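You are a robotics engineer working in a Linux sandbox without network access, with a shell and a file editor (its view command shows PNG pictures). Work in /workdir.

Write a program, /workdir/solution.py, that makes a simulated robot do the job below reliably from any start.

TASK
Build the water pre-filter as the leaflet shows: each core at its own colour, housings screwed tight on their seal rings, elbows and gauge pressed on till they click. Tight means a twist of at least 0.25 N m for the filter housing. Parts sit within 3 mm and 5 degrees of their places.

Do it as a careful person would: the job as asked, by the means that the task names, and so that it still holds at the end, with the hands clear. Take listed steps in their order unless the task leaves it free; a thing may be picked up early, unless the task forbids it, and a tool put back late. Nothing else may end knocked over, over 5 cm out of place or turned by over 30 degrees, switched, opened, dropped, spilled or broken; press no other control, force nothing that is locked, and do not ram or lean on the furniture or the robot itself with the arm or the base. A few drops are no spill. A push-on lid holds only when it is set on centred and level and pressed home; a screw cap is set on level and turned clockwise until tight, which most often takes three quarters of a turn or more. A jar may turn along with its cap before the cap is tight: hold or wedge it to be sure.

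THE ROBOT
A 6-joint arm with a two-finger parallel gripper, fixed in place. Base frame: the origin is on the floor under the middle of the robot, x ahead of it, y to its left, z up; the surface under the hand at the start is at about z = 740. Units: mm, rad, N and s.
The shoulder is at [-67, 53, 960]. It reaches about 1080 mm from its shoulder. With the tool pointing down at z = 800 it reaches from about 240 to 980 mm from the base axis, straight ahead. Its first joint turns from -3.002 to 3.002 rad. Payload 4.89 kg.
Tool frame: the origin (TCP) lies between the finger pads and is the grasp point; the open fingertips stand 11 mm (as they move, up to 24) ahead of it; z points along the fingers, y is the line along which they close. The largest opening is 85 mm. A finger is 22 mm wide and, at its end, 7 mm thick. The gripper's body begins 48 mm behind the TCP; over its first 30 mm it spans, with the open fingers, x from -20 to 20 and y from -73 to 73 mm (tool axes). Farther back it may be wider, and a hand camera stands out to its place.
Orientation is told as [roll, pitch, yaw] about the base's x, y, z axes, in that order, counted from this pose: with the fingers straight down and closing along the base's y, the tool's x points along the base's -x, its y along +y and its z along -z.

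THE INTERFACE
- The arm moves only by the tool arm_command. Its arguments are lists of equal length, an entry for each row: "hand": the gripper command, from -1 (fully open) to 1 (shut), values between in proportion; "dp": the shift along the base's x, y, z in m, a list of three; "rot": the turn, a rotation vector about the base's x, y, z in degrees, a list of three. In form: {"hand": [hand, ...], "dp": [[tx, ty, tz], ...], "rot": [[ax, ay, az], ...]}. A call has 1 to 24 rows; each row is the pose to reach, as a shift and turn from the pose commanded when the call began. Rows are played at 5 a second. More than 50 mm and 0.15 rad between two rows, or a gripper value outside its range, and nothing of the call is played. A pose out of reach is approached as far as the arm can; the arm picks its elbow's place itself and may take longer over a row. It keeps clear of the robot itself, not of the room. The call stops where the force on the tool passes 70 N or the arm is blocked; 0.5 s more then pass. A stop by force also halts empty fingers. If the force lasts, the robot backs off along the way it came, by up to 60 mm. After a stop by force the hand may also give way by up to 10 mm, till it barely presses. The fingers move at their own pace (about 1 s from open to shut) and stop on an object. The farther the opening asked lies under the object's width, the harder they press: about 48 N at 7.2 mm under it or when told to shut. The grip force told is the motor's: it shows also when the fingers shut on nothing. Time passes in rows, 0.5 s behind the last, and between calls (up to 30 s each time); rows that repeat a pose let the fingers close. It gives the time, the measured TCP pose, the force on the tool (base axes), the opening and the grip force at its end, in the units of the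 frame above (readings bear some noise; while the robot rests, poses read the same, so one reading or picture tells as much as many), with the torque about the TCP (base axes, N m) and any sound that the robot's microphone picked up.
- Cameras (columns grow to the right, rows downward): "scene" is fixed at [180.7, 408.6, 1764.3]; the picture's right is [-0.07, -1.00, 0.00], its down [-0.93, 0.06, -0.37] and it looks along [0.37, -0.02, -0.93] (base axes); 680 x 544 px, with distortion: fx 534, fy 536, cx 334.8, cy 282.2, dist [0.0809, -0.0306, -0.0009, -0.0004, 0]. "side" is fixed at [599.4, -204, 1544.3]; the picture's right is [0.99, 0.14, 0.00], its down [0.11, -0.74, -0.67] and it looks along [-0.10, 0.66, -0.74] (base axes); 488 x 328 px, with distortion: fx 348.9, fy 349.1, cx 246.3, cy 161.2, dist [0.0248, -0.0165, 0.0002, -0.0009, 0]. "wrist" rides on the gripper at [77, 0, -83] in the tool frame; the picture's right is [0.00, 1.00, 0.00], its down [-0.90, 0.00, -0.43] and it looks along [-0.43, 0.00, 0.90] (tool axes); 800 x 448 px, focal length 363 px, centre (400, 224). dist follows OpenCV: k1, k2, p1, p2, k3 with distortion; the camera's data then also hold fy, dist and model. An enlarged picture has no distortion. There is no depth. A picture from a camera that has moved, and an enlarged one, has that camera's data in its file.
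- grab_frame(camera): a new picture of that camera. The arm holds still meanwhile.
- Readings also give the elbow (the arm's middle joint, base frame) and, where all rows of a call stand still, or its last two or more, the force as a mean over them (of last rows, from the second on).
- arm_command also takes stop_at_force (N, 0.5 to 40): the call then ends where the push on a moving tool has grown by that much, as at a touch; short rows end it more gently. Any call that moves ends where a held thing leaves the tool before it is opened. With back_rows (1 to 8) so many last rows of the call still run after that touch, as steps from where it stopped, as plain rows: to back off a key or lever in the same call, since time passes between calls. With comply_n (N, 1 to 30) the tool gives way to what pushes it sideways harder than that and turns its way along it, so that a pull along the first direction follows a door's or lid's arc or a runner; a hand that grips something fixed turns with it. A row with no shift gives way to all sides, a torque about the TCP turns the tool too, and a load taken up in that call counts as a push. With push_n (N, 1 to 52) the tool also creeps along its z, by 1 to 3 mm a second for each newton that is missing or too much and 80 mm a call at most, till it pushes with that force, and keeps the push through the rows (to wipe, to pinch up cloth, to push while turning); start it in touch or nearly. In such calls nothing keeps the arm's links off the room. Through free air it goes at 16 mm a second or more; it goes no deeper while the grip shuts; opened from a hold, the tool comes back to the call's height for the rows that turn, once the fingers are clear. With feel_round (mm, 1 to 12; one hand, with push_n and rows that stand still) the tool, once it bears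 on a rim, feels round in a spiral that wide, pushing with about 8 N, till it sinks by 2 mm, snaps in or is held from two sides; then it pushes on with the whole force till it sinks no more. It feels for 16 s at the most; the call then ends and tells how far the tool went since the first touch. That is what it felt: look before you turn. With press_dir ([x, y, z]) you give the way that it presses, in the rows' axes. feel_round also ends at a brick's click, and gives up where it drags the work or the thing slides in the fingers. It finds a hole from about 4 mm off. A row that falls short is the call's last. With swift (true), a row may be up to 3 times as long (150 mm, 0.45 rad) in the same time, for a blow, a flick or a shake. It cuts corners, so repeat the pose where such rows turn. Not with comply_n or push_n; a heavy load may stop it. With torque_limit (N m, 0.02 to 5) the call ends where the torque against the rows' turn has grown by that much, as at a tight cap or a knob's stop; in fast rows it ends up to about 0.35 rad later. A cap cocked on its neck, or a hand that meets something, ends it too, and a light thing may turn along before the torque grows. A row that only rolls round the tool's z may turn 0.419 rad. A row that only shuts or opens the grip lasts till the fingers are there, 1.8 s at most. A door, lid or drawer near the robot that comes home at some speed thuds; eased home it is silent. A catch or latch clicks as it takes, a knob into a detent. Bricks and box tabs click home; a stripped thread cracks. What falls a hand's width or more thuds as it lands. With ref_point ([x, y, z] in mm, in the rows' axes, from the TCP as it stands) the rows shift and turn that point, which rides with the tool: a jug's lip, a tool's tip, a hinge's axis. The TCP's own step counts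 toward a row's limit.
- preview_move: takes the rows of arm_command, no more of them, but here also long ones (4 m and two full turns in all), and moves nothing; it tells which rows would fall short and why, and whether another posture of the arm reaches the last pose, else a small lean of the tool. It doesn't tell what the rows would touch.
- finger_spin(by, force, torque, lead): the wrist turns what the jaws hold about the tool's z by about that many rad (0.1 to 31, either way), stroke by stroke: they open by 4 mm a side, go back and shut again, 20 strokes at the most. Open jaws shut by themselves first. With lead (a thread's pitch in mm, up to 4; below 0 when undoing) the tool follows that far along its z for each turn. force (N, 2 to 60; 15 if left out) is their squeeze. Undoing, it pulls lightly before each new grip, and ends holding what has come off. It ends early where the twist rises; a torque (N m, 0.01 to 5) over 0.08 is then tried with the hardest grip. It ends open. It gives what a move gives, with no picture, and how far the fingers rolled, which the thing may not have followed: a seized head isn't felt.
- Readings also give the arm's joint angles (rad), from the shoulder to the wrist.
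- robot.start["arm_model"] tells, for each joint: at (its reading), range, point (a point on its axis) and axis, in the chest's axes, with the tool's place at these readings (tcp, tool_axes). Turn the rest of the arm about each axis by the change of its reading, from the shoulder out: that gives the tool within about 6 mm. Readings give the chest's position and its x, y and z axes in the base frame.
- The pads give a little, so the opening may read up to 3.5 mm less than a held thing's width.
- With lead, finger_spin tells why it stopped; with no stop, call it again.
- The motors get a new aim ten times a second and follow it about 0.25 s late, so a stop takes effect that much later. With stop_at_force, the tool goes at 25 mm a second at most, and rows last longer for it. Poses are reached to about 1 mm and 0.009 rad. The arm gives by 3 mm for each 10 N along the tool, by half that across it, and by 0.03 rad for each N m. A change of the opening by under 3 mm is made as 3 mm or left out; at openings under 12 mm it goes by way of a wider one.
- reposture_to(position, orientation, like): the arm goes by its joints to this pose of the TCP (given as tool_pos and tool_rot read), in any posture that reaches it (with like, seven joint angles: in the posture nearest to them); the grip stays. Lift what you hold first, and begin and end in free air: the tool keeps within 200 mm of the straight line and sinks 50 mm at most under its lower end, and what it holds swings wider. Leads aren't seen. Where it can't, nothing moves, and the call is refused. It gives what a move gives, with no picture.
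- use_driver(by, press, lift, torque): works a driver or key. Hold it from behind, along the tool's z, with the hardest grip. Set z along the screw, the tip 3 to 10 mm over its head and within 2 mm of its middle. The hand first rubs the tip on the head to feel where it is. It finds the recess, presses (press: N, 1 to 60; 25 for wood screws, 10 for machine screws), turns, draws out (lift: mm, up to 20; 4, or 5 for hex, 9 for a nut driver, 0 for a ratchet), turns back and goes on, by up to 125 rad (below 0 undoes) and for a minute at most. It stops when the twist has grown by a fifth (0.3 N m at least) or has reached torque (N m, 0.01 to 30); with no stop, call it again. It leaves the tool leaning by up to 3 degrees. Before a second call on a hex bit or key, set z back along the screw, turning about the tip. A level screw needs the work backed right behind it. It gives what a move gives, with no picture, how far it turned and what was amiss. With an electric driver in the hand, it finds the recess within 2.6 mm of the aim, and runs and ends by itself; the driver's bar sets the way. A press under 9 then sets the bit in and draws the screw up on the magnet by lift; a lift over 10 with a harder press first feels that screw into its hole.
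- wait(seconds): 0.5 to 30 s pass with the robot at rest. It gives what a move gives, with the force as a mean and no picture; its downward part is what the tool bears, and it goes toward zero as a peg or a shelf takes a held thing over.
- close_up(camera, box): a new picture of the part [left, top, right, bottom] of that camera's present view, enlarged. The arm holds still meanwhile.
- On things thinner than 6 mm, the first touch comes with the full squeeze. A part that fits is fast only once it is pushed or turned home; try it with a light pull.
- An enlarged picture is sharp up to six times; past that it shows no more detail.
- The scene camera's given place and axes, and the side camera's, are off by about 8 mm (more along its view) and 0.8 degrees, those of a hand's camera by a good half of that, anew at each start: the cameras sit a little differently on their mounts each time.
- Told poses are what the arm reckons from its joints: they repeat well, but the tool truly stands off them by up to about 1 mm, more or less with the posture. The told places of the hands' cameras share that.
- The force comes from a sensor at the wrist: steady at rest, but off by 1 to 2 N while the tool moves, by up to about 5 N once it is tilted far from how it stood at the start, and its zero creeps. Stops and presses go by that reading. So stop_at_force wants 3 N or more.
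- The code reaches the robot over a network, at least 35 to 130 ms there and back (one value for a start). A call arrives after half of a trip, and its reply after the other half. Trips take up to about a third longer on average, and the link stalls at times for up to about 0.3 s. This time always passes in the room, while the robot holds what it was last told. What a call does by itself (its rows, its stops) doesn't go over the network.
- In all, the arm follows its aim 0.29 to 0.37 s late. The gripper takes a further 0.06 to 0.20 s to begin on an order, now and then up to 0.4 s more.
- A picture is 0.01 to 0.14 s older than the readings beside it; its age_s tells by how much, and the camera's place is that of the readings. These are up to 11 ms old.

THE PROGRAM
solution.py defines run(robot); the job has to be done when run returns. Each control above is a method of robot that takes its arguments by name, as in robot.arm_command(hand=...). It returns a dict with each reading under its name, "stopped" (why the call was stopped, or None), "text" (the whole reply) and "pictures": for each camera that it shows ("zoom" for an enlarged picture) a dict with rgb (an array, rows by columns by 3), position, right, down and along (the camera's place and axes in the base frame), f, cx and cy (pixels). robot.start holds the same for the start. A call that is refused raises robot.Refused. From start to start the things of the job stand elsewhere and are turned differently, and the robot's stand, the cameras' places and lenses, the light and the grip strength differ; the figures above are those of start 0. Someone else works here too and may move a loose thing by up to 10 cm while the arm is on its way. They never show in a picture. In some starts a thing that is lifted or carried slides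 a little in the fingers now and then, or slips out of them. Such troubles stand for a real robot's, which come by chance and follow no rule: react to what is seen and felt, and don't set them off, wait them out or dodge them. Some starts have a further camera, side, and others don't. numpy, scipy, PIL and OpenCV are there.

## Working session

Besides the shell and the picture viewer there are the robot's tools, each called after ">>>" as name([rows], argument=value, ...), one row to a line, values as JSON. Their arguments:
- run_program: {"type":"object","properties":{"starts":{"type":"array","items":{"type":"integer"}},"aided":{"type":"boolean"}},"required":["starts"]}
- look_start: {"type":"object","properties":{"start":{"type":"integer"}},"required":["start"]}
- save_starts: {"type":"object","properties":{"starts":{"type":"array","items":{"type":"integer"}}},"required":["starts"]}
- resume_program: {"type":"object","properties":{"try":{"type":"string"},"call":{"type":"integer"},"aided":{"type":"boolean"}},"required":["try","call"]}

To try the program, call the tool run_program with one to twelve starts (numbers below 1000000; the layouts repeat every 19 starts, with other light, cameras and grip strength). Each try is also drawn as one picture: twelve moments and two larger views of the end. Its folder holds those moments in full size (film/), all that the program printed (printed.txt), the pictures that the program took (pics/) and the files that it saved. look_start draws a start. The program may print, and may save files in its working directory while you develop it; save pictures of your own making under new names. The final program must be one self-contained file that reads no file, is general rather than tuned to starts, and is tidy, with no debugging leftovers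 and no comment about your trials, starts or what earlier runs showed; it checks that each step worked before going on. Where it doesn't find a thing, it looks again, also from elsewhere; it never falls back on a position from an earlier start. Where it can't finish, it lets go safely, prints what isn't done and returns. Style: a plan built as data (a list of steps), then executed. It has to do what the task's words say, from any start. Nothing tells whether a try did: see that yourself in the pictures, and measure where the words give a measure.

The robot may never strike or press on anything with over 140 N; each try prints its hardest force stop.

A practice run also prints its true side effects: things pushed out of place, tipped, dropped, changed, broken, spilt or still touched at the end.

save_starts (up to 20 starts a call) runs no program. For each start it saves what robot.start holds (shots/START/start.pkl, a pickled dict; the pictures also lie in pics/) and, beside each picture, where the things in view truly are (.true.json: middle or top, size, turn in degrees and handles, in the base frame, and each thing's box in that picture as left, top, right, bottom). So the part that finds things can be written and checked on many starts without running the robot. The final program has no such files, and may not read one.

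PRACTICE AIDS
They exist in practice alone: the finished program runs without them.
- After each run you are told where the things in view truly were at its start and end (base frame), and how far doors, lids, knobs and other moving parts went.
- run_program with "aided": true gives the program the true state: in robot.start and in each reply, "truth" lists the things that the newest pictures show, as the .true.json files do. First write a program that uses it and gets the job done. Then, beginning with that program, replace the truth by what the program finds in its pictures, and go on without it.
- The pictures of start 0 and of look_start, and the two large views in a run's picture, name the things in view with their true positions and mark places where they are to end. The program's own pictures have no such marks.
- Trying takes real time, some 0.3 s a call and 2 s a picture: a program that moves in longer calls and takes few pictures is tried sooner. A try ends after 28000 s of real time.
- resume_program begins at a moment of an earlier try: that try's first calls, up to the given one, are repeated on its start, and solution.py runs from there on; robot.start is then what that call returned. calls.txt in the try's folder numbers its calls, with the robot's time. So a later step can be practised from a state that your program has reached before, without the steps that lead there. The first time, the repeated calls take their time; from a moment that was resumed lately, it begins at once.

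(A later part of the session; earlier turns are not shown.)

```bash
cd /workdir; cat src/f_job.py src/g_plan.py
```

```text
# ---------------------------------------------------------------------------- parts and steps

@dataclass
class Kind:
    """How one kind of part is found and held."""
    shape: Shape
    signature: tuple    # what makes it stand out in a picture, see spots()
    rest: float         # the height of its foot on its tray
    support: float      # the share of its outline that has to be seen
    opening: float      # of the fingers before the grip
    width: float        # of the part in the fingers
    squeeze: float      # the opening asked for in the grip
    depth: float        # how far the fingertips reach down from its top
    pusher: float = 0.0  # the opening at which the fingertips bear on its top
    asides: tuple = (0,)  # from its axis to the grasp point, along the closing line
    sway: float = 2.0   # how far a picture may correct its tilt in the fingers
    yaws: tuple = (0,)  # the turns at which to look for it
    may_lean: bool = False

    @property
    def is_fitting(self):
        """Fittings face a certain way, and click home."""
        return len(self.yaws) > 1


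RINGS = Kind(RING, (redness, [(26, 14)], [([(12, 14), (38, 14)], 0.6)], 0.03),
             rest=12, support=0.7, opening=15, width=6, squeeze=0, depth=3.4, pusher=49.5,
             asides=(24.8, -24.8), may_lean=True)
CORES = Kind(CORE, (whiteness, [(10, 89), (14, 89)], [([(2, 89)], 0.5), ([(25, 89)], 0.6)], 0.04),
             rest=4, support=0.7, opening=56, width=36, squeeze=32, depth=30, pusher=18)
HOUSINGS = Kind(HOUSING, (tint, [(18, 15), (18, 50), (18, 90)], [([(38, 15), (38, 90)], 0.55), ([(70, 50)], 0.75)], 0.02),
                rest=4, support=0.45, opening=76, width=56, squeeze=50, depth=24, sway=0.1)
ELBOWS = Kind(ELBOW, (whiteness, [(5, 30)], [([(26, 30)], 0.85)], 0.1),
              rest=4, support=0.75, opening=45, width=28, squeeze=0, depth=15, yaws=range(0, 360, 12))
GAUGES = Kind(GAUGE, (whiteness, [(7, 40), (12, 40)], [([(24, 40)], 0.85)], 0.1),
              rest=4, support=0.65, opening=55, width=38, squeeze=0, depth=15, pusher=24, yaws=range(0, 360, 4))


@dataclass
class Step:
    """One part and its place. Turns are counted from the manifold's own yaw."""
    name: str
    kind: Kind
    place: tuple        # x and y on the manifold
    seat: float         # the height of its foot when it is home
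    put_on: object      # the method of Builder that sets it there and lets go
    finish: object      # the method of Builder that makes sure that it is home
    hand_turns: tuple   # the hand's turns at which it has room there, the best first
    colour: str = None


@dataclass
class Progress:
    """How far the present step has got."""
    source: Pose = None     # where the part was taken from
    hand_turn: float = 0.0  # the hand's turn over the manifold
    delivered: bool = False
    turned: float = 0.0     # how far a housing has been screwed,
    sunk: float = 0.0       # and how far it has gone down meanwhile
    grasps: list = field(default_factory=list)  # the hand's poses in the grasps that were tried


# ---------------------------------------------------------------------------- building

CLEAR = TABLE + 160.0
SURVEY_HEIGHT = TABLE + 340.0
LIFT = 40.0
ATTEMPTS = 6
CLICK_FORCE = 56.0
TIGHT = 0.25
PITCH = 3.0
FULL_TURN = 360 * (BOSS_TOP - HOUSING_SEAT) / PITCH
SCREWING_OPENING = 68.0
# Places to look from, as azimuth and radius relative to the manifold.
OVER_MANIFOLD = (0, -70)
VIEWPOINTS = ((24, 70), (-24, 70), (22, -60), (-22, -60), OVER_MANIFOLD, (36, 20), (-32, -20), (24, 170), (-22, 150))


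class Builder:
    """Fetches the parts and puts them on the manifold."""

    def __init__(self, robot):
        self.start_views = [View(picture) for picture in robot.start["pictures"].values()]
        self.arm = Arm(robot)
        self.eyes = Eyes(self.arm, robot.start["pictures"]["wrist"])
        self.viewpoints = list(VIEWPOINTS)
        self.overview = None    # the picture in which the last part was found,
        self.crowd = []     # and the tall things near that part
        self.held = None    # the pose of the held part in the hand's frame
        self.progress = Progress()

    def prepare(self):
        """Finds the manifold, and calibrates the wrist camera on it."""
        self.eyes.manifold = find_manifold(self.start_views)
        for _ in range(ATTEMPTS):
            if self.eyes.manifold is not None and self.eyes.calibrate():
                return
            self.search_manifold(None)
        raise Trouble("the wrist camera could not be calibrated on the manifold")

    def do(self, step):
        """Carries out one step, and takes it up again where something went wrong."""
        self.progress, self.arm.clicked = Progress(), False
        for attempt in range(ATTEMPTS):
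            try:
                if attempt:
                    self.recover(step, afresh=attempt % 2 == 0)
                if not self.progress.delivered:
                    if self.held is None:
                        self.pick(step, self.find(step))
                    self.carry(step)
                    step.put_on(self, step)
                    self.progress.delivered = True
                step.finish(self, step)
                self.clear()
                self.eyes.mounted += step.kind.shape.placed(upright((*step.place, step.seat)))
                return
            except Trouble:
                if attempt == ATTEMPTS - 1:
                    raise

    def recover(self, step, afresh):
        """Gets the hand clear, and finds out where the part is: in the fingers, in its place or elsewhere."""
        self.let_go(keep=self.holds(step.kind) and not afresh)
        self.viewpoints.append(self.viewpoints.pop(0))
        self.viewpoints.sort(key=lambda viewpoint: viewpoint != OVER_MANIFOLD)
        if self.progress.delivered:
            self.go_over(lambda: self.pushing_hand(step, 0).at(CLEAR + 25))
            self.progress.delivered = self.arm.clicked or self.progress.turned > 0 or self.seen_on(step) is not None

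    def let_go(self, keep=False):
        """Clears the hand from the work. A held part, unless it is kept, goes back to where it was."""
        arm = self.arm
        arm.relax()
        if self.held is not None and arm.grips() and not arm.clicked:
            self.clear()
            if keep:
                return
            arm.approach(self.progress.source.raised(25) * self.held.inverse())
            arm.lower(45)
        arm.ease_off(1.0)
        self.release(arm.opening + 10 if arm.grips() else arm.width)
        self.clear()

    def clear(self):
        """Rises until the fingers, and what they hold, are above everything on the table."""
        self.arm.rise(CLEAR + (25 if self.held is None else -self.held.pos[2]))

    def target(self, step, height):
        return self.eyes.manifold((*step.place, height))

    # ------------------------------------------------------------------------ finding

    def survey(self, bearing, radius):
        """A picture from high above the table."""
        height = SURVEY_HEIGHT - (0 if self.held is None else self.held.pos[2])
        if self.held is None:
            self.arm.width = FULL_OPENING
        self.arm.travel(hand_pose(at_height(radius * heading(bearing), height), bearing), height)
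        return self.eyes.look()

    def search_manifold(self, last):
        """Looks for the manifold from high up: first in the direction of the hand, then to either side."""
        ahead = azimuth(self.arm.pose.pos)
        for turn in (0, -25, 25, -50, 50, -75):
            rough = find_manifold([self.survey(ahead + turn, 550)], last)
            if rough is not None:
                self.eyes.manifold = rough
                return
        raise Trouble("the manifold was not found")

    def on_manifold(self, point):
        x, y, _ = self.eyes.manifold.inverse()(point)
        return abs(x) < 165 and abs(y + 11) < 60

    def find(self, step):
        """Looks for the part from one viewpoint after another."""
        kind, middle = step.kind, self.eyes.manifold.pos
        for viewpoint in list(self.viewpoints):
            view = self.survey(azimuth(middle) + viewpoint[0], min(apart(middle, (0, 0)) + viewpoint[1], 860))
            self.eyes.find_manifold_moved(view, 12)
            view = self.eyes.behind_mounted(view, self.eyes.manifold, bosses=[])
            found = spots(view, kind.signature, 12)
            tall = [spot for spot in found if not self.on_manifold(spot)]
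            if kind is RINGS:   # one that has fallen onto the manifold is in the way, so it comes first
                found, tall = sorted(found[:5], key=self.on_manifold, reverse=True), []
            for spot in found if kind is RINGS else tall[:5]:
                guess = upright(at_height(spot, TABLE + kind.rest))
                part = self.eyes.recognise(step, guess, 9 + kind.shape.height / 7, kind.yaws)
                if part is not None:
                    self.viewpoints.sort(key=lambda other: other != viewpoint)
                    self.overview = view
                    self.crowd = [other for other in tall[:3] + spots(view, CORES.signature, 3)
                                  if apart(other, part.pos) > 30]
                    return part
        raise Trouble("the part was not found")

    # ------------------------------------------------------------------------ picking

    def merit(self, hand, kind, part):
        """How well a grasp keeps the camera and the fingers away from other things, and the wrist unturned."""
        others = self.crowd + [self.eyes.manifold((x, 0, 0)) for x in BOSSES.values()]
        finger = kind.opening / 2 + 7
        probes = [(-80, 0, 90), (60, 0, 90), (0, finger, 50), (0, -finger, 50)]
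        spare = min(apart(hand((x, y, 0)), other) - need for x, y, need in probes for other in others)
        merit = min(spare, 0) - 0.1 * abs(self.arm.wrist(hand))
        if kind is RINGS:   # a leaning ring is best taken halfway up
            side = azimuth(hand.pos - part.pos)
            merit += 300 * footing(self.overview, part, side) - 300 * max(abs(part.axis @ heading(side)) - 0.05, 0)
        return merit

    def grasps(self, step, part):
        """Possible grasps of a part, the best first, as the hand's pose and its later turn over the manifold."""
        kind = step.kind
        z = part.pos[2] + kind.shape.height - kind.depth + tip_length(kind.width)
        if kind.is_fitting:
            for turn in step.hand_turns:
                skew = math.radians(abs(wrap(2 * turn)) / 2)
                aside = (19 * math.cos(skew) + 8.5 * math.sin(skew) - 9) / 2 * np.sign(math.cos(math.radians(turn)))
                yaw = part.yaw + turn
                yield hand_pose(at_height(part.pos + aside * (kind is ELBOWS) * heading(yaw + 90), z), yaw), turn
            return
        for pitch in range(0, -30, -3):
            hands = [hand_pose(at_height(part.pos + aside * heading(yaw + 90), z), yaw, pitch)
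                     for yaw in self.arm.bearing(part.pos) + np.arange(-120, 121, 5) for aside in kind.asides]
            for hand in sorted(hands, key=lambda hand: -self.merit(hand, kind, part)):
                for turn in step.hand_turns:
                    yield hand, turn

    def grasp(self, step, part):
        """The first grasp that the arm can lift from, with the wrist in its range here and over the manifold."""
        arm = self.arm
        for tried in (self.progress.grasps, []):
            for hand, turn in self.grasps(step, part):
                there = hand_pose(self.target(step, 0), self.eyes.manifold.yaw + turn)
                wrist = max(abs(arm.wrist(hand)), abs(arm.wrist(there))) + hand.tilt / 2
                fresh = all(abs(wrap(2 * (hand.yaw - old.yaw))) > 34 or apart(hand.pos, old.pos) > 20 for old in tried)
                if fresh and wrist < WRIST_RANGE - 2 and arm.reaches(hand.raised(LIFT)):
                    return hand, turn
        raise Trouble("the part is out of reach")

    def pick(self, step, part):
        """Closes in on a part, looking at it anew on the way, and lifts it."""
        arm, kind = self.arm, step.kind
        arm.width = kind.opening
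        hand, self.progress.hand_turn = self.grasp(step, part)
        place = upright(part.pos, part.yaw)
        grasp = place.inverse() * hand
        arm.travel(hand.at(CLEAR + 25), CLEAR + 25)
        for radius, above in ((14, kind.depth + 15 + part.tilt / 2), (6, 0)):
            part = self.eyes.recognise(step, part, radius)
            if part is None:
                raise Trouble("the part is no longer where it was")
            self.progress.grasps.append(hand)
            place = upright(part.pos, part.yaw if kind.is_fitting else place.yaw)
            part = Pose(part.pos, part.lean * place.rot) if part.tilt > 3 else place
            arm.approach((place * grasp).raised(above))
        self.progress.source = place
        if kind is RINGS:
            part = self.reach_past(part)
        arm.grip(kind.squeeze)
        self.held = arm.pose.inverse() * part
        self.check_grip(kind)
        arm.rise(arm.aim.pos[2] + LIFT, 8)
        self.clear()
        self.check_held(kind)

    def reach_past(self, ring):
        """Draws a ring aside till the fingers are clear of its slats, and reaches down past it. Gives its new pose."""
        arm, start = self.arm, self.arm.pose.pos
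        arm.glide(Pose(arm.aim.pos + 11 * heading(azimuth(start - ring.pos)), arm.aim.rot), 2.0, stop_at_force=4)
        if arm.lower(7):
            arm.ease_off(0.7)
        return Pose(ring.pos + at_height(arm.pose.pos - start, 0), ring.rot)

    def holds(self, kind):
        return self.arm.grips() and abs(self.arm.opening - kind.width) < 3.6

    def check_grip(self, kind):
        if not self.holds(kind):
            raise Trouble("the part is not in the fingers")

    def check_held(self, kind):
        """Sees how the part sits in the fingers now."""
        self.check_grip(kind)
        held = self.eyes.in_fingers(kind, self.held)
        if held is None:
            raise Trouble("the part is not seen in the fingers")
        self.held = held

    # ------------------------------------------------------------------------ placing

    def foot(self):
        """The height of the held part's foot above the table."""
        return (self.arm.pose * self.held).pos[2] - TABLE

    def hand_over(self, step, height):
        """The hand's pose that holds the part upright over its place."""
        turn = 0.0 if step.kind.is_fitting else self.progress.hand_turn + self.held.yaw
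        return upright(self.target(step, height), self.eyes.manifold.yaw + turn) * self.held.inverse()

    def look_past(self, kind):
        """A picture in which the held part is known to hide things."""
        view = self.eyes.look()
        return view if self.held is None else view.behind(kind.shape.placed(self.arm.pose * self.held))

    def go_over(self, hand, kind=None):
        """Goes to a pose of the hand that depends on the manifold, and follows the manifold if it has moved."""
        for _ in range(4):
            goal = hand()
            self.arm.move(hand_pose(goal.pos, goal.yaw))
            if self.held is not None:
                self.check_held(kind)
            if not self.eyes.follow_manifold(self.look_past(kind)):
                self.search_manifold(self.eyes.manifold)
            elif apart(goal.pos, hand().pos) < 15:
                return
        raise Trouble("the manifold does not stay in its place")

    def carry(self, step):
        self.go_over(lambda: self.hand_over(step, CLEAR - TABLE), step.kind)

    def present(self, step, height):
        """Brings the part over its place with its foot at a height, and sees that it is there."""
        arm = self.arm
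        for _ in range(3):
            arm.approach(self.hand_over(step, height))
            if step.kind is HOUSINGS:   # its clear rim can't be told from the ring right behind it
                self.check_grip(step.kind)
            else:
                self.check_held(step.kind)
            if not self.eyes.match_manifold(self.look_past(step.kind), self.eyes.manifold, 3):
                raise Trouble("the manifold is no longer where it was")
            goal = self.hand_over(step, height)
            if np.linalg.norm(goal.pos - arm.pose.pos) < 4:
                arm.centre(goal)
                return
        raise Trouble("the part could not be brought over its place")

    def slide_on(self, step):
        """Lowers the held part over its peg until it bears on its seat; it feels round where it catches."""
        for _ in range(4):
            self.arm.lower(self.foot() - step.seat + 4)
            if self.foot() < step.seat + 4.5 or self.arm.clicked:
                return
            self.arm.feel_round()
        raise Trouble("the part does not slide onto its peg")

    def release(self, opening):
        self.arm.grip(opening)
        self.held = None

    def put_ring(self, step):
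        arm = self.arm
        self.present(step, BOSS_TOP + 13)
        if arm.lower(np.vstack(arm.fingers())[:, 2].min() - (TABLE + BOSS_TOP + 1.5)):
            arm.ease_off(1.5)
        self.release(10)

    def put_core(self, step):
        self.present(step, SPIGOT_TOP + 6)
        self.slide_on(step)
        self.release(50)

    def put_housing(self, step):
        self.present(step, BOSS_TOP + 8)
        self.arm.lower(self.foot() - HOUSING_SEAT)
        self.release(SCREWING_OPENING)

    def put_fitting(self, step):
        self.present(step, NIPPLE_TOP + 7)
        self.slide_on(step)
        self.arm.press(CLICK_FORCE, 7)
        self.release(step.kind.opening)

    # ------------------------------------------------------------------------ finishing

    def pushing_hand(self, step, above):
        """The hand's pose with its fingertips over the top of the seated part."""
        height = step.seat + step.kind.shape.height + tip_length(step.kind.pusher) + above
        return hand_pose(self.target(step, height), self.eyes.manifold.yaw + self.progress.hand_turn)

    def seen_on(self, step):
        """How the part sits relative to its place, seen from just above. None if it is not there."""
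        eyes, shape = self.eyes, step.kind.shape
        seat = upright((*step.place, step.seat))
        self.arm.rise(self.pushing_hand(step, 35).pos[2], 10)
        eyes.match_manifold(eyes.look().behind(shape.placed(eyes.manifold * seat)), eyes.manifold, 5)
        place = eyes.manifold * seat
        view = eyes.look_at(shape, place, 12)
        if step.kind is RINGS:
            view = view.behind([eyes.manifold(THREAD + [*step.place, 0])])
        for lift in (0, 6, 12):
            part, support = fit(shape, place.raised(lift), [view], (2, 2, 6, 3, 3, 6), (4, 2.5, 1.2, 0.7))
            if support > step.kind.support - 0.1:
                return place.inverse() * part
        return None

    def is_home(self, step, part):
        if step.kind.is_fitting:
            return self.arm.clicked and (part is None or abs(part.yaw) < 5)
        return part is not None and np.linalg.norm(part.pos) < 3 and part.tilt < 5

    def settle(self, step):
        """Checks that the part is home, and presses it down with the fingertips if it is not."""
        arm = self.arm
        part = self.seen_on(step)
        if part is not None and not self.is_home(step, part):
            if step.kind is RINGS:  # one finger comes down on its high side
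                unturned = arm.bearing(arm.pose.pos) - self.eyes.manifold.yaw
                self.progress.hand_turn = unturned + wrap(2 * (azimuth(part.axis) + 90 - unturned)) / 2
            above = max(part.pos[2], 0) + part.tilt / 2 + 5
            arm.grip(step.kind.pusher)
            arm.approach(self.pushing_hand(step, above))
            arm.lower(above + 2, CREEP / 2)
            arm.press(CLICK_FORCE if step.kind.is_fitting else 15, above)
            part = self.seen_on(step)
        if not self.is_home(step, part):
            raise Trouble("the part does not sit home")

    def regrip(self, step, wrist=WRIST_RANGE - 1):
        """Takes the housing anew, with the wrist wound back."""
        arm = self.arm
        arm.grip(SCREWING_OPENING)
        arm.aim = arm.pose
        top = BOSS_TOP + HOUSING.height - PITCH * min(self.progress.turned, FULL_TURN) / 360
        middle = self.target(step, top - HOUSINGS.depth + tip_length(HOUSINGS.width))
        hand = hand_pose(middle, arm.bearing(middle) + wrist)
        if arm.pose.pos[2] > middle[2] + 15:
            arm.approach(hand)
        arm.move(hand)
        arm.grip(HOUSINGS.squeeze)
        self.check_grip(HOUSINGS)

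    def restart_thread(self, step):
        """Centres a housing that has missed its thread, lifts it above the thread's start and sets it on again."""
        self.progress.turned = self.progress.sunk = 0.0
        self.regrip(step, WRIST_RANGE - 91)
        self.regrip(step)
        self.arm.glide(self.arm.aim.raised(15), 1.0, stop_at_force=4)
        self.arm.lower(15)
        self.regrip(step)

    def stroke(self, angles, **options):
        """Turns the housing by some rows, and keeps count of how far it went. True if it was stopped."""
        arm, before = self.arm, self.arm.pose
        stopped = arm.turn(angles, **options)
        self.progress.turned += arm.wrist(before) - arm.wrist(arm.pose)
        self.progress.sunk += before.pos[2] - arm.pose.pos[2]
        return stopped

    def tighten(self):
        """Turns on by small steps, in which the pads may slip now and then. True once the twist is high enough."""
        twists = [0.0, 0.0]
        while len(twists) < 22 and self.arm.wrist(self.arm.aim) > 2 - WRIST_RANGE:
            self.stroke([0.75, 0.75, 0, 0])
            twists = sorted(twists + [self.arm.twist])
            if twists[-2] > 2.2 * TIGHT or twists[-1] > 3.3 * TIGHT:
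                break
        return twists[-2] > 1.6 * TIGHT or twists[-1] > 3.3 * TIGHT

    def screw(self, step):
        """Turns the housing clockwise, stroke by stroke, and more slowly towards the end, until it is tight."""
        arm, progress = self.arm, self.progress
        self.regrip(step)
        for _ in range(30):
            room, brisk = arm.wrist(arm.aim) + WRIST_RANGE, FULL_TURN - 100 - progress.turned
            if progress.turned > 300 and progress.sunk < 0.5 * PITCH * progress.turned / 360:
                self.restart_thread(step)
            elif room < 12:
                self.regrip(step)
            else:
                pace, room = (20, min(room, brisk)) if brisk > 25 else (5, room)
                count = min(math.ceil(room / pace), 24)
                if self.stroke([min(room / count, pace)] * count, push_n=8, torque_limit=0.3) and self.tighten():
                    break
        else:
            raise Trouble("the housing does not get tight")
        arm.grip(SCREWING_OPENING)
        arm.aim = arm.pose
        if progress.sunk < BOSS_TOP - HOUSING_SEAT - 3:
            raise Trouble("the housing binds before it is down")


# ---------------------------------------------------------------------------- the plan

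LABEL_SIDE = (90, 65, 115)
PLAN = (
    [Step(f"seal ring at the {colour} label", RINGS, (x, 0), RING_SEAT, Builder.put_ring, Builder.settle, LABEL_SIDE)
     for colour, x in BOSSES.items()]
    + [Step(f"{colour} core", CORES, (x, 0), BOSS_TOP, Builder.put_core, Builder.settle, LABEL_SIDE, colour)
       for colour, x in BOSSES.items()]
    + [Step(f"housing over the {colour} core", HOUSINGS, (x, 0), HOUSING_SEAT, Builder.put_housing, Builder.screw,
            LABEL_SIDE) for colour, x in BOSSES.items()]
    + [Step(name, kind, NIPPLES[port], NIPPLE_SEAT, Builder.put_fitting, Builder.settle, hand_turns)
       for name, kind, port, hand_turns in (("elbow at IN", ELBOWS, "IN", (0, 20, -20)),
                                            ("elbow at OUT", ELBOWS, "OUT", (180, 160, 200)),
                                            ("pressure gauge", GAUGES, "GAUGE", (65, 85, 45)))])


def run(robot):
    builder = Builder(robot)
    to_do = list(PLAN)
    try:
        builder.prepare()
        while to_do:
            builder.do(to_do[0])
            print("Done:", to_do.pop(0).name)
    except Trouble as trouble:
        print(f"Stopped, as {trouble}. Not done: {', '.join(step.name for step in to_do)}.")
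    try:
        builder.let_go()
        builder.arm.rise(SURVEY_HEIGHT)
    except Trouble as trouble:
        print(f"The hand is not clear, as {trouble}.")
```

```bash
cd /workdir; cat dev/x_dbg.py; cat dev/dg.sh dev/lg.sh dev/ov.py dev/build.sh; cat dev/lib.py; ls runs | tail -14
```

```text
# ======== DEV ONLY
import pickle, builtins, traceback, sys, time
_log = open('log.txt', 'w', buffering=1)
def say(*a): builtins.print(*a); print(*a)
def print(*a): builtins.print(*[round(x, 2) if isinstance(x, float) else x for x in a], file=_log)
np.set_printoptions(precision=2, suppress=True, linewidth=170)
_N = [0]; _B = [None]; _calls = [0]
def keep(name, view, extra=None):
    cv2.imwrite(name + '.png', view.rgb[:, :, ::-1].astype(np.uint8))
    d = {k: v for k, v in view.__dict__.items() if k not in ('rgb', 'smooth', 'told', 'cover')}
    d['told'] = (view.told.pos, view.told.rot.as_quat()); d['extra'] = extra; d['cov'] = np.packbits(view.cover)
    pickle.dump(d, open(name + '.vw', 'wb'))
_fit = fit
def fit(shape, pose, views, slack, *a, **k):
    P, s = _fit(shape, pose, views, slack, *a, **k)
    nm = ([n for n, v in globals().items() if v is shape and n.isupper()] + ['X'])[0]; _N[0] += 1
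    name = f'f{_N[0]:03d}_{nm}'
    print(f'   {name} {sys._getframe(1).f_code.co_name} sup {s:.2f}', P.pos, 'd', P.pos - pose.pos, f'yaw {P.yaw:.1f} tilt {P.tilt:.1f}')
    keep(name, views[-1], (pose.pos, pose.rot.as_quat(), P.pos, P.rot.as_quat(), s, slack))
    return P, s
_ch = Builder.check_held
def _check_held(self, kind):
    _ch(self, kind); print('  held', self.held.pos, self.held.rot.as_euler('xyz', degrees=True), 'op', self.arm.opening, self.arm.squeeze)
Builder.check_held = _check_held
_do = Builder.do
def _do2(self, step):
    _B[0] = self; print('==', step.name, 't', self.arm.reply['clock'], 'call', _calls[0]); _do(self, step)
Builder.do = _do2
_T = Trouble.__init__
def _T2(self, *a): _T(self, *a); print('!! TROUBLE', a, 'call', _calls[0])
Trouble.__init__ = _T2
_so = Builder.seen_on
def _so2(self, step):
    p = _so(self, step); print('  on', p and (p.pos, round(p.tilt, 1), round(p.yaw, 1)), 'click', self.arm.clicked); return p
Builder.seen_on = _so2
_rl = Builder.release
def _rl2(self, o):
    if self.held is not None: print('  release foot', self.foot(), 'F', self.arm.force)
    _rl(self, o)
Builder.release = _rl2
_tn = Arm.turn
def _tn2(self, a, **k):
    r = _tn(self, a, **k); p = _B[0].progress; print('screw', p.turned, p.sunk, 'before; now', self.twist, self.force); return r
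Arm.turn = _tn2
_sc = Builder.screw
def _sc2(self, step):
    _sc(self, step); print('  screwed', self.progress.turned, self.progress.sunk)
for _s in PLAN:
    if _s.finish is _sc: _s.finish = _sc2
class Spy:
    def __init__(s, r): s.r = r; s.start = r.start; s.Refused = r.Refused; s.last = None
    def __getattr__(s, n):
        def f(**k):
            o = getattr(s.r, n)(**k); _calls[0] += 1
            if o.get('pictures') and o.get('truth'): s.last = o.get('truth')
            if o.get('stopped') or o.get('heard'):
                print('  #', _calls[0], str(o.get('stopped'))[:70], 'heard', o.get('heard'), o.get('tool_pos'), 'F', o.get('ft_force'), 'op', o.get('opening'))
            return o
        return f
_run = run
def run(robot):
    try: (globals().get('xrun') or _run)(Spy(robot))
    except Exception: say(traceback.format_exc()[-900:])
#!/bin/bash
# digest of runs
cd /workdir
for d in runs/$1*; do echo "#### $d $(tail -1 $d/calls.txt | cut -c1-40)"; python - "$d" <<'PY'
import sys, re
out = []
for l in open(sys.argv[1] + '/log.txt'):
    l = l.rstrip()
    if l.startswith('   f') or l.startswith('screw') or l.startswith('  held') or l.startswith('Done'): continue
    if l.startswith('=='):
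        out.append('\n' + ' '.join(l.split()[1:-4])[:22] + ' c' + l.split()[-1] + ':'); continue
    if l.startswith('  #'):
        if 'changed by as much' in l and 'heard None' in l: out.append('t'); continue
        if 'torque grew' in l and 'heard None' in l: out.append('q'); continue
        if 'None heard snap' in l: out.append('snap' + l.split('F')[1].split(']')[0].split(',')[-1]); continue
    l = re.sub(r'array|[\(\)]| F \[.*\]$| click False', '', l) if not l.startswith('  #') else l
    out.append(re.sub(r'\s+', ' ', l).strip().replace('release foot', 'rel'))
print(' '.join(out).strip())
PY
done
#!/bin/bash
cd /workdir; for d in runs/$1*; do echo "### $d"; grep -v "^   f\|^Done\|^screw" $d/log.txt | sed 's/the force on the tool changed by as much as was a.* heard/touch/' | cut -c1-${3:-130} | head -${2:-60}; done
# ov.py run n n n ... : overlays of logged fits
exec(open('/workdir/dev/lib.py').read())
r=sorted(glob.glob(f'/workdir/runs/{sys.argv[1]}*'))[-1]; ims=[]
for n in sys.argv[2:]:
    f=glob.glob(f'{r}/f{int(n):03d}_*.vw')[0]; v=loadv(f[:-3]); e=v.extra; nm=f.split('/')[-1][5:-3]
    im=draw(v,[(globals()[nm],Pose(e[2],Rotation.from_quat(e[3])),(0,255,255))]) if nm!='X' else draw(v,[])
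    ims.append(label(im,f'{n} {nm} {e[4]:.2f}'))
tile(ims,min(3,len(ims)),'/workdir/v/a.png',.66 if len(ims)>2 else 1)
#!/bin/bash
# build.sh [extra files...]
cd /workdir; cat src/[a-y]_*.py "$@" > solution.py; python -m py_compile solution.py
import glob,pickle,json,sys,time
for _f in sorted(glob.glob('/workdir/src/[a-y]_*.py')):
    exec(compile(open(_f).read(),_f,'exec'))
np.set_printoptions(precision=2, suppress=True, linewidth=170)
def load(n):
    d = pickle.load(open(n + '.pkl', 'rb')); d['rgb'] = cv2.imread(n + '.png')[:, :, ::-1].copy(); return d
def draw(view, items, k=1):
    im=cv2.resize(view.rgb[:,:,::-1].astype(np.uint8),None,fx=k,fy=k,interpolation=cv2.INTER_CUBIC)
    for shape,pose,col in items:
        P,N,C=contour(shape,pose,view)
        if len(P):
          for u in view.project(pose(P)): cv2.circle(im,tuple(np.round(((u+.5)*k-.5)*16).astype(int)),12,col,-1,cv2.LINE_AA,4)
    return im
def tile(ims,cols,out,sc=1):
    h=max(i.shape[0] for i in ims); w=max(i.shape[1] for i in ims); L=[]
    for i in ims:
        c=np.zeros((h,w,3),np.uint8); c[:i.shape[0],:i.shape[1]]=i; L.append(cv2.resize(c,None,fx=sc,fy=sc,interpolation=cv2.INTER_AREA) if sc!=1 else c)
    while len(L)%cols: L.append(np.zeros_like(L[0]))
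    cv2.imwrite(out,np.vstack([np.hstack(L[i:i+cols]) for i in range(0,len(L),cols)]))
def label(im,t):
    cv2.putText(im,t,(4,16),0,.55,(0,0,0),3); cv2.putText(im,t,(4,16),0,.55,(0,255,255),1); return im
def truth(s):
    T={}
    for k in (s%19,s%19+19):
      for c in ('scene','side','wrist'):
        for t in json.load(open(f'/workdir/shots/{k}/pics/000_{c}.true.json'))['things']: T[(t['name'],tuple(t['centre']))]=t
    return list(T.values())
def loadj(n):
    d = json.load(open(n + '.json')); d['rgb'] = cv2.imread(n + '.png')[:, :, ::-1].copy(); return d
def loadv(n):
    v=View.__new__(View); d=pickle.load(open(n+'.vw','rb')); v.__dict__.update(d)
    v.told=Pose(d['told'][0],Rotation.from_quat(d['told'][1]))
    v.rgb=cv2.imread(n+'.png')[:,:,::-1].astype(np.float32); v.smooth=cv2.GaussianBlur(v.rgb,(0,0),.8)
    if 'hiders' in d: v.cover=np.zeros(v.rgb.shape[:2],np.uint8); v=v.behind(d['hiders'])
    if 'cov' in d: v.cover=np.unpackbits(d['cov'])[:v.rgb.shape[0]*v.rgb.shape[1]].reshape(v.rgb.shape[:2])
    return v
def outline(im,view,solids,col=(0,255,0)):
    for P in solids: cv2.polylines(im,[cv2.convexHull(np.clip(view.project(P),-5000,5000).round().astype(np.int32))],True,col,1)
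    return im
030_start39
031_start39
031_start49
031_start51
032_start54
032_start55
032_start56
032_start57
032_start58
032_start59
032_start60
032_start61
032_start62
032_start63
```

```bash
cd /workdir; dev/dg.sh 032_start59 | cut -c1-260 | tail -50
```

```text
#### runs/032_start59 288 563.6 s arm_command
seal ring at the white c9: rel 52.41 on [ 0.81, -0.25, -0.45], 1.6, -0.5 
seal ring at the orang c42: rel 53.4 on [ 0.65, -0.05, -0.26], 1.5, 0.3 
seal ring at the black c76: rel 53.47 on [ 0.35, -1.26, -0.26], 1.5, -0.2 
white core c110: rel 46.74 on [-0.44, -0.27, -1.13], 0.1, 1.3 
orange core c147: !! TROUBLE 'the part is not seen in the fingers', call 164 # 165 stopped in row 19: the held thing left the tool; the commanded pose is heard thud [486.4, 593.7, 977.4] F [0.3, 0.3, 0.1] op 33.3 !! TROUBLE 'the part is not in the fingers', ca
```

```bash
cd /workdir; grep -n "orange core" -A40 runs/032_start59/log.txt | cut -c1-200 | head -60; sed -n 148,170p runs/032_start59/calls.txt | cut -c1-200
```

```text
85:== orange core t 292.6 call 147
86-   f057_CORE locate sup 0.99 [413.9  753.99 743.05] d [-0.67  0.02 -0.95] yaw 2.2 tilt 0.1
87-   f058_CORE locate sup 1.00 [364.8  810.76 743.09] d [ 0.24  0.3  -0.91] yaw 2.7 tilt 0.1
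88-   f059_CORE locate sup 0.98 [364.55 810.29 742.98] d [-0.26  0.53 -0.11] yaw 0.8 tilt 0.1
89-   f060_CORE locate sup 0.99 [364.41 810.22 742.93] d [-0.14 -0.07 -0.06] yaw 2.3 tilt 0.1
90-   f061_CORE in_fingers sup 0.37 [  0.12   0.14 -78.6 ] d [ 0.05 -0.11 -0.82] yaw -56.9 tilt 0.1
91-   f062_CORE in_fingers sup 0.50 [ -5.08   0.26 -86.16] d [-0.86  0.01 -5.39] yaw -67.3 tilt 2.7
92-   f063_CORE in_fingers sup 0.30 [  2.43   0.07 -84.77] d [-1.61 -0.18 -4.76] yaw -57.9 tilt 3.9
93-   f064_CORE in_fingers sup 0.37 [ -3.04   0.11 -85.74] d [-0.86 -0.14 -5.71] yaw -57.0 tilt 6.4
94-   f065_CORE in_fingers sup 0.22 [ 27.15  -5.35 -71.35] d [-1.21 -1.31  6.39] yaw -59.2 tilt 19.5
95-   f066_CORE in_fingers sup 0.35 [ -8.05  -1.32 -80.2 ] d [ 1.32 -0.71 -2.42] yaw -57.8 tilt 13.2
96-!! TROUBLE ('the part is not seen in the fingers',) call 164
97-  # 165 stopped in row 19: the held thing left the tool; the commanded pose is heard thud [486.4, 593.7, 977.4] F [0.3, 0.3, 0.1] op 33.3
98-!! TROUBLE ('the part is not in the fingers',) call 166
99-  release foot 161.22 F [0.1 0.5 0.3]
100-   f067_CORE locate sup 0.99 [414.28 754.13 743.25] d [ 0.41  0.16 -0.75] yaw 0.2 tilt 0.2
101-   f068_CORE locate sup 0.99 [413.91 754.02 743.3 ] d [ 0.37  1.14 -0.7 ] yaw 0.3 tilt 0.2
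102-   f069_CORE locate sup 0.99 [414.22 754.34 743.07] d [-0.09  0.39 -0.93] yaw -1.3 tilt 0.2
103-   f070_MANIFOLD match_manifold sup 0.30 [541.26 485.33 740.  ] d [-4.12 -2.69 -0.  ] yaw -142.4 tilt 0.0
104-   f071_CORE locate sup 1.00 [416.27 754.67 742.48] d [ 1.12 -0.12 -1.52] yaw 3.9 tilt 1.5
105-   f072_CORE locate sup 0.30 [852.51 919.93 744.16] d [-0.46 -1.68  0.16] yaw 1.3 tilt 0.4
106-   f073_CORE locate sup 0.21 [797.58 634.85 744.45] d [0.02 0.22 0.45] yaw -1.2 tilt 0.0
107-   f074_CORE locate sup 0.99 [413.83 754.03 743.21] d [ 0.69  0.52 -0.79] yaw -0.4 tilt 0.2
108-!! TROUBLE ('the part was not found',) call 197
109-   f075_CORE locate sup 0.98 [413.9  754.34 742.89] d [ 0.44  1.23 -1.11] yaw -2.7 tilt 0.1
110-   f076_CORE locate sup 0.99 [414.03 754.1  743.28] d [ 1.02  0.2  -0.72] yaw 0.3 tilt 0.1
111-   f077_CORE locate sup 0.98 [414.15 754.4  743.01] d [ 1.06  0.94 -0.99] yaw -2.3 tilt 0.2
112-   f078_MANIFOLD match_manifold sup 0.30 [541.21 485.94 739.97] d [-2.77 -4.59 -0.03] yaw -142.5 tilt 0.0
113-   f079_CORE locate sup 0.98 [413.75 754.22 743.09] d [ 1.47  0.29 -0.91] yaw -0.5 tilt 0.2
114-   f080_CORE locate sup 0.26 [853.72 923.65 744.13] d [-0.21  0.23  0.13] yaw 0.2 tilt 0.1
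115-   f081_CORE locate sup 0.98 [413.87 754.07 742.86] d [ 0.11  0.55 -1.14] yaw 0.8 tilt 0.1
116-!! TROUBLE ('the part was not found',) call 226
117-   f082_CORE locate sup 0.97 [414.22 754.37 742.98] d [-0.    1.04 -1.02] yaw -2.7 tilt 0.1
118-   f083_CORE locate sup 0.99 [414.11 754.09 743.3 ] d [ 0.61  0.67 -0.7 ] yaw -0.0 tilt 0.2
119-   f084_CORE locate sup 0.99 [414.22 754.35 742.9 ] d [ 0.69  0.65 -1.1 ] yaw -0.9 tilt 0.2
120-   f085_MANIFOLD match_manifold sup 0.44 [525.65 512.12 739.98] d [-4.29  2.38 -0.02] yaw -154.8 tilt 0.0
121-   f086_CORE locate sup 0.99 [416.21 754.58 742.53] d [ 1.7  -0.25 -1.47] yaw -0.3 tilt 1.4
122-   f087_CORE locate sup 0.28 [854.37 923.03 744.82] d [ 0.2  -0.28  0.82] yaw 1.1 tilt 0.1
123-   f088_CORE locate sup 0.18 [798.85 638.04 744.08] d [0.09 0.71 0.08] yaw 1.0 tilt 0.2
124-   f089_CORE locate sup 0.98 [414.07 753.88 742.99] d [ 0.37  0.83 -1.01] yaw 1.7 tilt 0.2
125-!! TROUBLE ('the part was not found',) call 256
--
135:Stopped, as the part was not found. Not done: orange core, black core, housing over the white core, housing over the orange core, housing over the black core, elbow at IN, elbow at OUT, pressure g
148 295.6 s arm_command
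149 301.2 s arm_command
150 302.6 s arm_command
151 302.7 s grab_frame
152 303.1 s close_up
153 303.3 s close_up
154 306.4 s arm_command
155 306.5 s close_up
156 308.0 s arm_command
157 311.1 s arm_command
158 311.2 s close_up
159 312.6 s arm_command
160 315.4 s arm_command
161 317.0 s arm_command
162 319.2 s arm_command
163 321.7 s arm_command
164 321.8 s close_up
165 326.5 s arm_command
166 329.1 s arm_command
167 330.2 s arm_command
168 331.2 s arm_command
169 333.6 s arm_command
170 339.0 s arm_command
```

```bash
cd /workdir; grep -n "white core" -A40 runs/032_start60/log.txt | cut -c1-200 | head -50; sed -n 110,140p runs/032_start60/calls.txt | cut -c1-200
```

```text
62:== white core t 213.9 call 113
63-   f041_CORE locate sup 0.99 [175.27 836.47 743.47] d [ 0.25 -0.22 -0.53] yaw 0.2 tilt 0.2
64-   f042_CORE locate sup 1.00 [175.03 835.54 743.18] d [-0.24  0.08 -0.3 ] yaw 2.5 tilt 0.2
65-   f043_CORE locate sup 0.97 [174.91 835.39 743.23] d [-0.12  0.28  0.05] yaw 1.5 tilt 0.2
66-   f044_CORE in_fingers sup 0.37 [  0.43  -1.1  -79.41] d [ 1.1  -1.25 -1.54] yaw -51.1 tilt 0.5
67-   f045_CORE in_fingers sup 0.34 [ -6.26   0.9  -85.65] d [ 0.41  0.75 -4.77] yaw -56.3 tilt 3.4
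68-   f046_CORE in_fingers sup 0.34 [  3.11  -1.2  -85.83] d [-0.21  0.37 -5.62] yaw -57.2 tilt 3.0
69-   f047_CORE in_fingers sup 0.37 [ -1.42  -0.47 -75.68] d [-1.92  1.09  4.34] yaw -58.5 tilt 6.8
70-   f048_CORE in_fingers sup 0.15 [ 33.57 -11.05 -79.44] d [ 1.6  -0.06 -1.4 ] yaw -58.0 tilt 16.1
71-   f049_CORE in_fingers sup 0.41 [ -8.95  -1.23 -79.36] d [ 1.16  0.33 -1.69] yaw -60.6 tilt 17.0
72-!! TROUBLE ('the part is not seen in the fingers',) call 128
73-   f050_CORE in_fingers sup 0.43 [  0.36  -1.13 -79.74] d [ 1.03 -1.28 -1.87] yaw -52.4 tilt 0.4
74-   f051_CORE in_fingers sup 0.46 [  0.76  -0.73 -81.62] d [-1.14 -0.02 -0.75] yaw -58.7 tilt 1.7
75-   f052_CORE in_fingers sup 0.31 [  2.69  -1.29 -82.91] d [-2.34  0.28 -2.7 ] yaw -57.8 tilt 4.0
76-   f053_CORE in_fingers sup 0.40 [ -3.59  -0.36 -77.86] d [-4.09  1.21  2.17] yaw -56.8 tilt 9.6
77-   f054_CORE in_fingers sup 0.26 [ 37.3    5.85 -81.  ] d [ 4.48 -0.3  -2.96] yaw -58.6 tilt 15.9
78-   f055_CORE in_fingers sup 0.41 [ -9.51  -1.24 -82.48] d [ 4.03  1.18 -4.8 ] yaw -59.6 tilt 17.7
79-!! TROUBLE ('the part is not seen in the fingers',) call 130
80-  # 131 stopped in row 12: the held thing left the tool; the commanded pose is heard thud [231.4, 768.2, 978.2] F [1.1, -1.1, 0.0] op 33.2
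81-  release foot -16.07 F [-0.2 -0.6  0.2]
82-   f056_CORE locate sup 0.92 [265.43 715.72 743.17] d [ 0.95  0.26 -0.83] yaw 3.5 tilt 0.2
83-   f057_CORE locate sup 0.98 [220.55 776.67 743.45] d [ 0.56 -0.3  -0.55] yaw -1.1 tilt 0.1
84-   f058_MANIFOLD match_manifold sup 0.37 [442.08 519.22 740.04] d [ 0.03 -0.2   0.04] yaw -113.8 tilt 0.0
85-   f059_CORE locate sup 0.18 [757.33 342.09 743.85] d [-1.25 -0.36 -0.15] yaw 1.0 tilt 0.0
86-   f060_CORE locate sup 0.97 [264.74 714.99 743.36] d [ 0.2   1.34 -0.64] yaw 1.2 tilt 0.2
87-   f061_CORE locate sup 0.94 [219.98 776.25 743.41] d [ 0.95  0.6  -0.59] yaw 2.4 tilt 0.2
88-   f062_CORE locate sup 0.21 [492.85 682.48 744.82] d [ 0.19 -0.98  0.82] yaw -1.3 tilt 0.1
89-   f063_CORE locate sup 0.99 [264.39 714.58 743.14] d [ 0.3   0.84 -0.86] yaw 2.1 tilt 0.2
90-   f064_CORE locate sup 0.94 [219.9  775.96 742.52] d [ 1.32  1.73 -1.48] yaw 1.2 tilt 0.1
91-   f065_CORE locate sup 0.99 [264.39 714.79 743.77] d [ 0.14  0.27 -0.23] yaw -0.4 tilt 0.2
92-   f066_CORE locate sup 0.92 [219.79 777.25 743.39] d [-0.46  1.23 -0.61] yaw -5.4 tilt 1.2
93-   f067_CORE locate sup 0.96 [264.48 714.75 743.12] d [ 0.3   1.95 -0.88] yaw -0.6 tilt 0.2
94-   f068_CORE locate sup 1.00 [219.72 775.93 743.11] d [ 1.04  1.12 -0.89] yaw -1.4 tilt 0.2
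95-!! TROUBLE ('the part was not found',) call 173
96-   f069_CORE locate sup 0.95 [265.52 715.78 743.04] d [-0.36  0.26 -0.96] yaw 1.8 tilt 0.2
97-   f070_CORE locate sup 0.97 [220.57 776.72 743.27] d [ 0.69 -0.3  -0.73] yaw -2.2 tilt 0.1
98-   f071_MANIFOLD match_manifold sup 0.35 [442.45 518.64 740.06] d [-0.27 -0.91  0.06] yaw -113.8 tilt 0.0
99-   f072_CORE locate sup 0.97 [264.6  714.64 743.61] d [-0.4   0.15 -0.39] yaw 1.7 tilt 0.2
100-   f073_CORE locate sup 0.95 [219.9  776.02 743.38] d [ 0.41  1.04 -0.62] yaw 1.1 tilt 0.2
101-   f074_CORE locate sup 0.22 [497.48 678.59 743.93] d [-0.18  0.31 -0.07] yaw -0.0 tilt 0.0
102-   f075_CORE locate sup 0.99 [264.26 714.68 743.24] d [-0.21  0.02 -0.76] yaw 1.9 tilt 0.2
--
140:Stopped, as the part was not found. Not done: white core, orange core, black core, housing over the white core, housing over the orange core, housing over the black core, elbow at IN, elbow at OUT
110 211.2 s arm_command
111 211.3 s grab_frame
112 211.5 s close_up
113 213.9 s arm_command
114 216.6 s arm_command
115 221.2 s arm_command
116 221.2 s grab_frame
117 221.7 s close_up
118 225.3 s arm_command
119 225.4 s close_up
120 226.8 s arm_command
121 229.9 s arm_command
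122 230.0 s close_up
123 231.4 s arm_command
124 234.1 s arm_command
125 235.7 s arm_command
126 238.5 s arm_command
127 241.1 s arm_command
128 241.1 s close_up
129 245.5 s arm_command
130 245.6 s close_up
131 249.1 s arm_command
132 251.4 s arm_command
133 256.9 s arm_command
134 258.3 s arm_command
135 263.9 s arm_command
136 269.4 s arm_command
137 274.9 s arm_command
138 280.5 s arm_command
139 284.6 s arm_command
140 285.8 s arm_command
```

```bash
cd /workdir; python dev/ov.py 032_start59 61 62; cp v/a.png v/b.png; python dev/ov.py 032_start60 44 50; python -c "
import cv2,numpy as np
a=cv2.imread('v/b.png');b=cv2.imread('v/a.png');cv2.imwrite('v/c.png',cv2.resize(np.vstack([a,b]),None,fx=.8,fy=.8,interpolation=cv2.INTER_AREA))"
```

```text
(no output)
```

View /workdir/v/c.png

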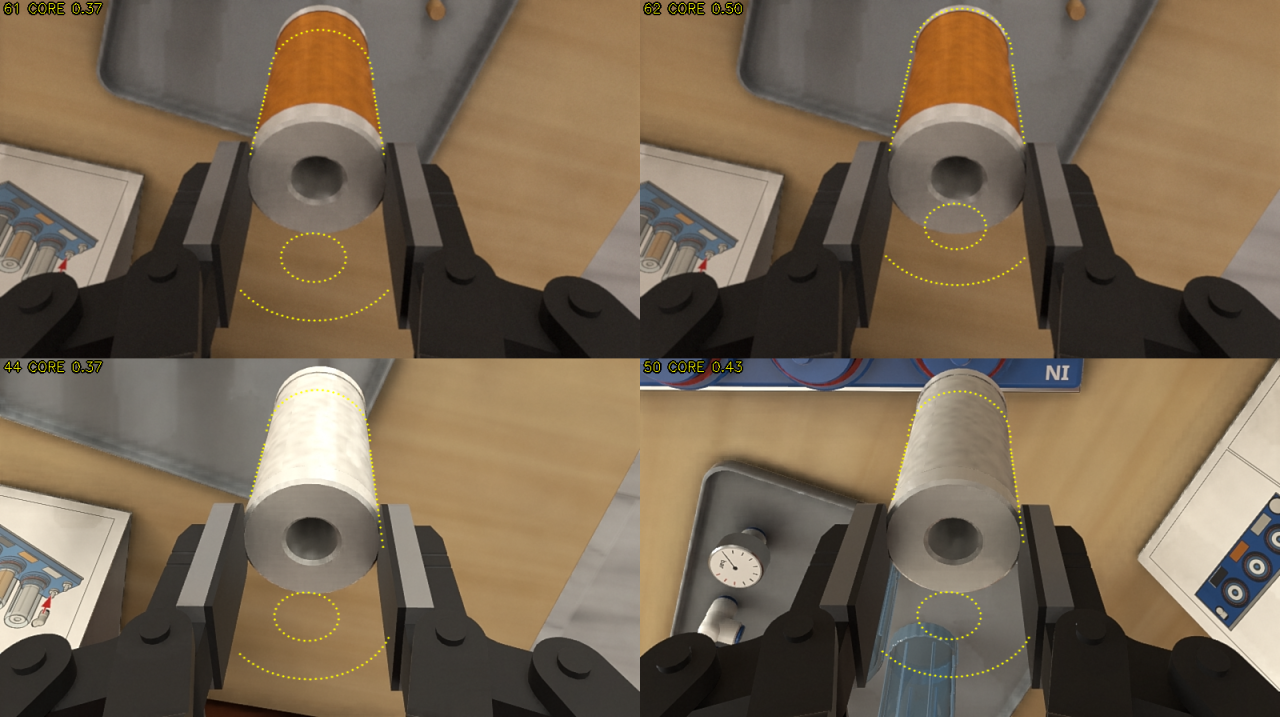

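```bash
cd /workdir; for r in 032_start54 032_start55 032_start56 032_start58 032_start59 032_start60 032_start61 032_start62 032_start63; do echo "## $r"; awk '/^==/{k=$2" "$3} /  held/{print k, $0}' runs/$r/log.txt | sed 's/  */ /g' | awk '{k=$1" "$2; if(k!=p){printf "\n%s:",k}; p=k; s=$0; sub(/.*held/,"",s); split(s,a,"]"); n=split(a[1],b," "); printf " z%s(%s,%s)", b[n], $(NF-1), $NF}' | grep -v seal | cut -c1-140; echo; done | head -100
```

```text
## 032_start54

white core: z-77.22(34.5,16.4) z-81.75(34.5,16.4) z-81.81(34.5,16.3)
orange core: z-77.86(34.5,16.3) z-78.09(34.5,17.0) z-78.09(34.5,17.0)
black core: z-78.35(34.8,16.7) z-78.63(34.8,16.9) z-78.68(34.8,16.5)
housing over: z-97.43(56.8,26.6) z-97.44(56.8,27.3) z-96.16(57.1,27.1) z-95.96(57.1,27.5) z-96.04(56.3,26.6) z-95.67(55.7,24.2)
elbow at: z-42.41(28.1,46.5) z-42.18(28.1,45.9) z-39.45(28.1,46.3) z-41.97(28.1,45.6) z-42.38(28.1,46.0) z-42.03(28.1,46.3)
pressure gauge: z-44.11(35.7,45.9) z-44.09(35.7,46.6) z-44.05(35.7,45.6)

## 032_start55

white core: z-77.57(34.8,15.1) z-77.49(34.8,16.0) z-77.45(34.8,15.6)
orange core: z-77.9(34.8,15.2) z-77.91(34.8,16.0) z-77.82(34.8,16.3)
black core: z-77.37(34.8,15.5) z-77.43(34.8,15.7) z-77.47(34.8,15.6)
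housing over: z-96.44(57.2,32.0) z-96.29(57.2,31.9) z-95.16(56.1,30.6) z-94.99(56.1,31.0) z-97.49(57.2,40.3) z-97.57(57.2,40.2)
elbow at: z-42.54(27.9,52.8) z-42.18(27.9,52.7) z-41.87(27.9,52.3) z-41.9(27.9,52.9) z-41.37(27.9,52.4) z-41.36(27.9,53.1)
pressure gauge: z-45.(35.6,52.8) z-44.88(35.6,53.1) z-44.9(35.6,52.7)

## 032_start56

white core: z-77.56(34.8,15.9) z-77.62(34.8,15.8) z-77.52(34.8,15.7)
orange core: z-78.4(34.8,15.4) z-78.6(34.8,15.8) z-78.61(34.8,16.3)
black core: z-78.65(34.8,16.1) z-78.55(34.8,16.2) z-78.53(34.8,16.0)
housing over: z-97.32(57.2,42.2) z-96.97(57.2,42.4) z-94.94(56.0,32.5) z-94.92(56.0,32.0) z-97.2(57.2,42.6) z-97.33(57.2,42.7)
elbow at: z-42.84(27.9,54.9) z-42.25(27.9,55.2) z-41.76(27.9,55.0) z-42.05(27.9,54.8) z-41.92(27.9,55.4) z-41.58(27.9,55.2)
pressure gauge: z-44.19(38.0,52.2) z-44.13(38.0,52.5) z-44.13(38.0,52.0)

## 032_start58

white core: z-77.33(34.8,15.8) z-77.13(34.8,16.3) z-77.15(34.8,16.0)
orange core: z-76.77(35.1,15.8) z-76.69(35.1,15.9) z-76.73(35.1,15.4)
black core: z-77.44(34.5,15.6) z-77.41(34.5,16.3) z-77.38(34.5,16.4)
housing over: z-96.07(57.1,33.2) z-96.1(57.1,32.8) z-94.35(56.8,33.1) z-94.36(56.8,32.2) z-96.71(56.8,32.9) z-96.63(56.8,33.0)
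elbow at: z-42.35(28.1,55.6) z-42.6(28.1,56.2) z-42.02(28.1,55.6) z-41.45(28.1,55.5) z-40.82(28.1,55.6) z-40.44(28.1,55.7)
pressure gauge: z-43.58(35.7,55.4) z-43.58(35.7,55.7) z-43.57(35.7,55.9)

## 032_start59

white core: z-77.87(35.1,16.4) z-78.15(34.3,17.4) z-78.05(34.3,16.8)

## 032_start60


## 032_start61

white core: z-77.28(34.3,16.1) z-77.29(34.3,15.7) z-77.32(34.3,15.4)
orange core: z-77.97(34.9,16.4) z-77.9(34.9,16.0) z-77.86(34.9,15.3)
black core: z-78.48(34.3,16.4) z-78.53(34.3,16.0) z-78.34(34.3,16.3)
housing over: z-96.39(55.6,31.6) z-96.38(55.6,31.8) z-96.17(56.4,32.3) z-96.03(56.4,32.1) z-96.65(57.1,32.1) z-96.75(57.1,32.4)
elbow at: z-42.44(28.1,54.9) z-42.41(28.1,54.7) z-42.07(28.1,54.7) z-42.42(28.1,54.3) z-42.43(28.1,54.6) z-41.97(28.1,54.8)
pressure gauge: z-43.59(35.5,55.1) z-43.54(35.5,54.8) z-43.55(35.5,54.8)

## 032_start62

white core: z-73.07(34.4,16.2) z-73.1(34.4,15.7) z-73.13(34.4,15.9)
orange core: z-76.22(34.4,17.0) z-76.35(34.4,16.8) z-76.3(34.4,16.0)
black core: z-77.76(35.3,17.0) z-78.(35.3,17.5) z-78.01(35.3,17.6)
housing over: z-97.14(56.8,45.0) z-96.9(55.7,35.7) z-95.26(55.7,34.8) z-95.23(55.7,35.2) z-96.68(57.1,46.0) z-96.74(57.1,45.6)
elbow at: z-42.51(28.0,61.0) z-42.55(28.0,60.7) z-42.39(28.0,61.0) z-42.57(28.8,60.9) z-43.02(28.8,60.8) z-42.69(28.8,60.4)
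pressure gauge: z-43.71(35.3,60.5) z-43.63(35.3,60.5) z-43.63(35.3,60.6)

## 032_start63

white core: z-77.32(34.7,21.9) z-77.29(34.7,21.5) z-77.13(34.7,22.2)
orange core: z-77.27(34.7,23.4) z-77.19(34.7,22.8) z-77.14(34.7,23.0)
black core: z-77.6(35.2,21.9) z-77.65(35.2,21.6) z-77.54(35.2,21.8)
housing over: z-96.63(55.2,36.4) z-96.62(55.2,36.8) z-97.62(56.8,59.7) z-97.7(56.8,59.6) z-96.85(57.3,58.9) z-96.73(57.3,58.7)
elbow at: z-42.61(28.0,62.1) z-42.88(28.0,61.6) z-41.81(28.0,61.5) z-41.71(28.0,62.2) z-41.18(28.0,61.4) z-41.(28.0,61.4)
pressure gauge: z-42.96(35.2,61.9) z-42.9(35.2,61.6) z-42.8(35.2,62.1)
```

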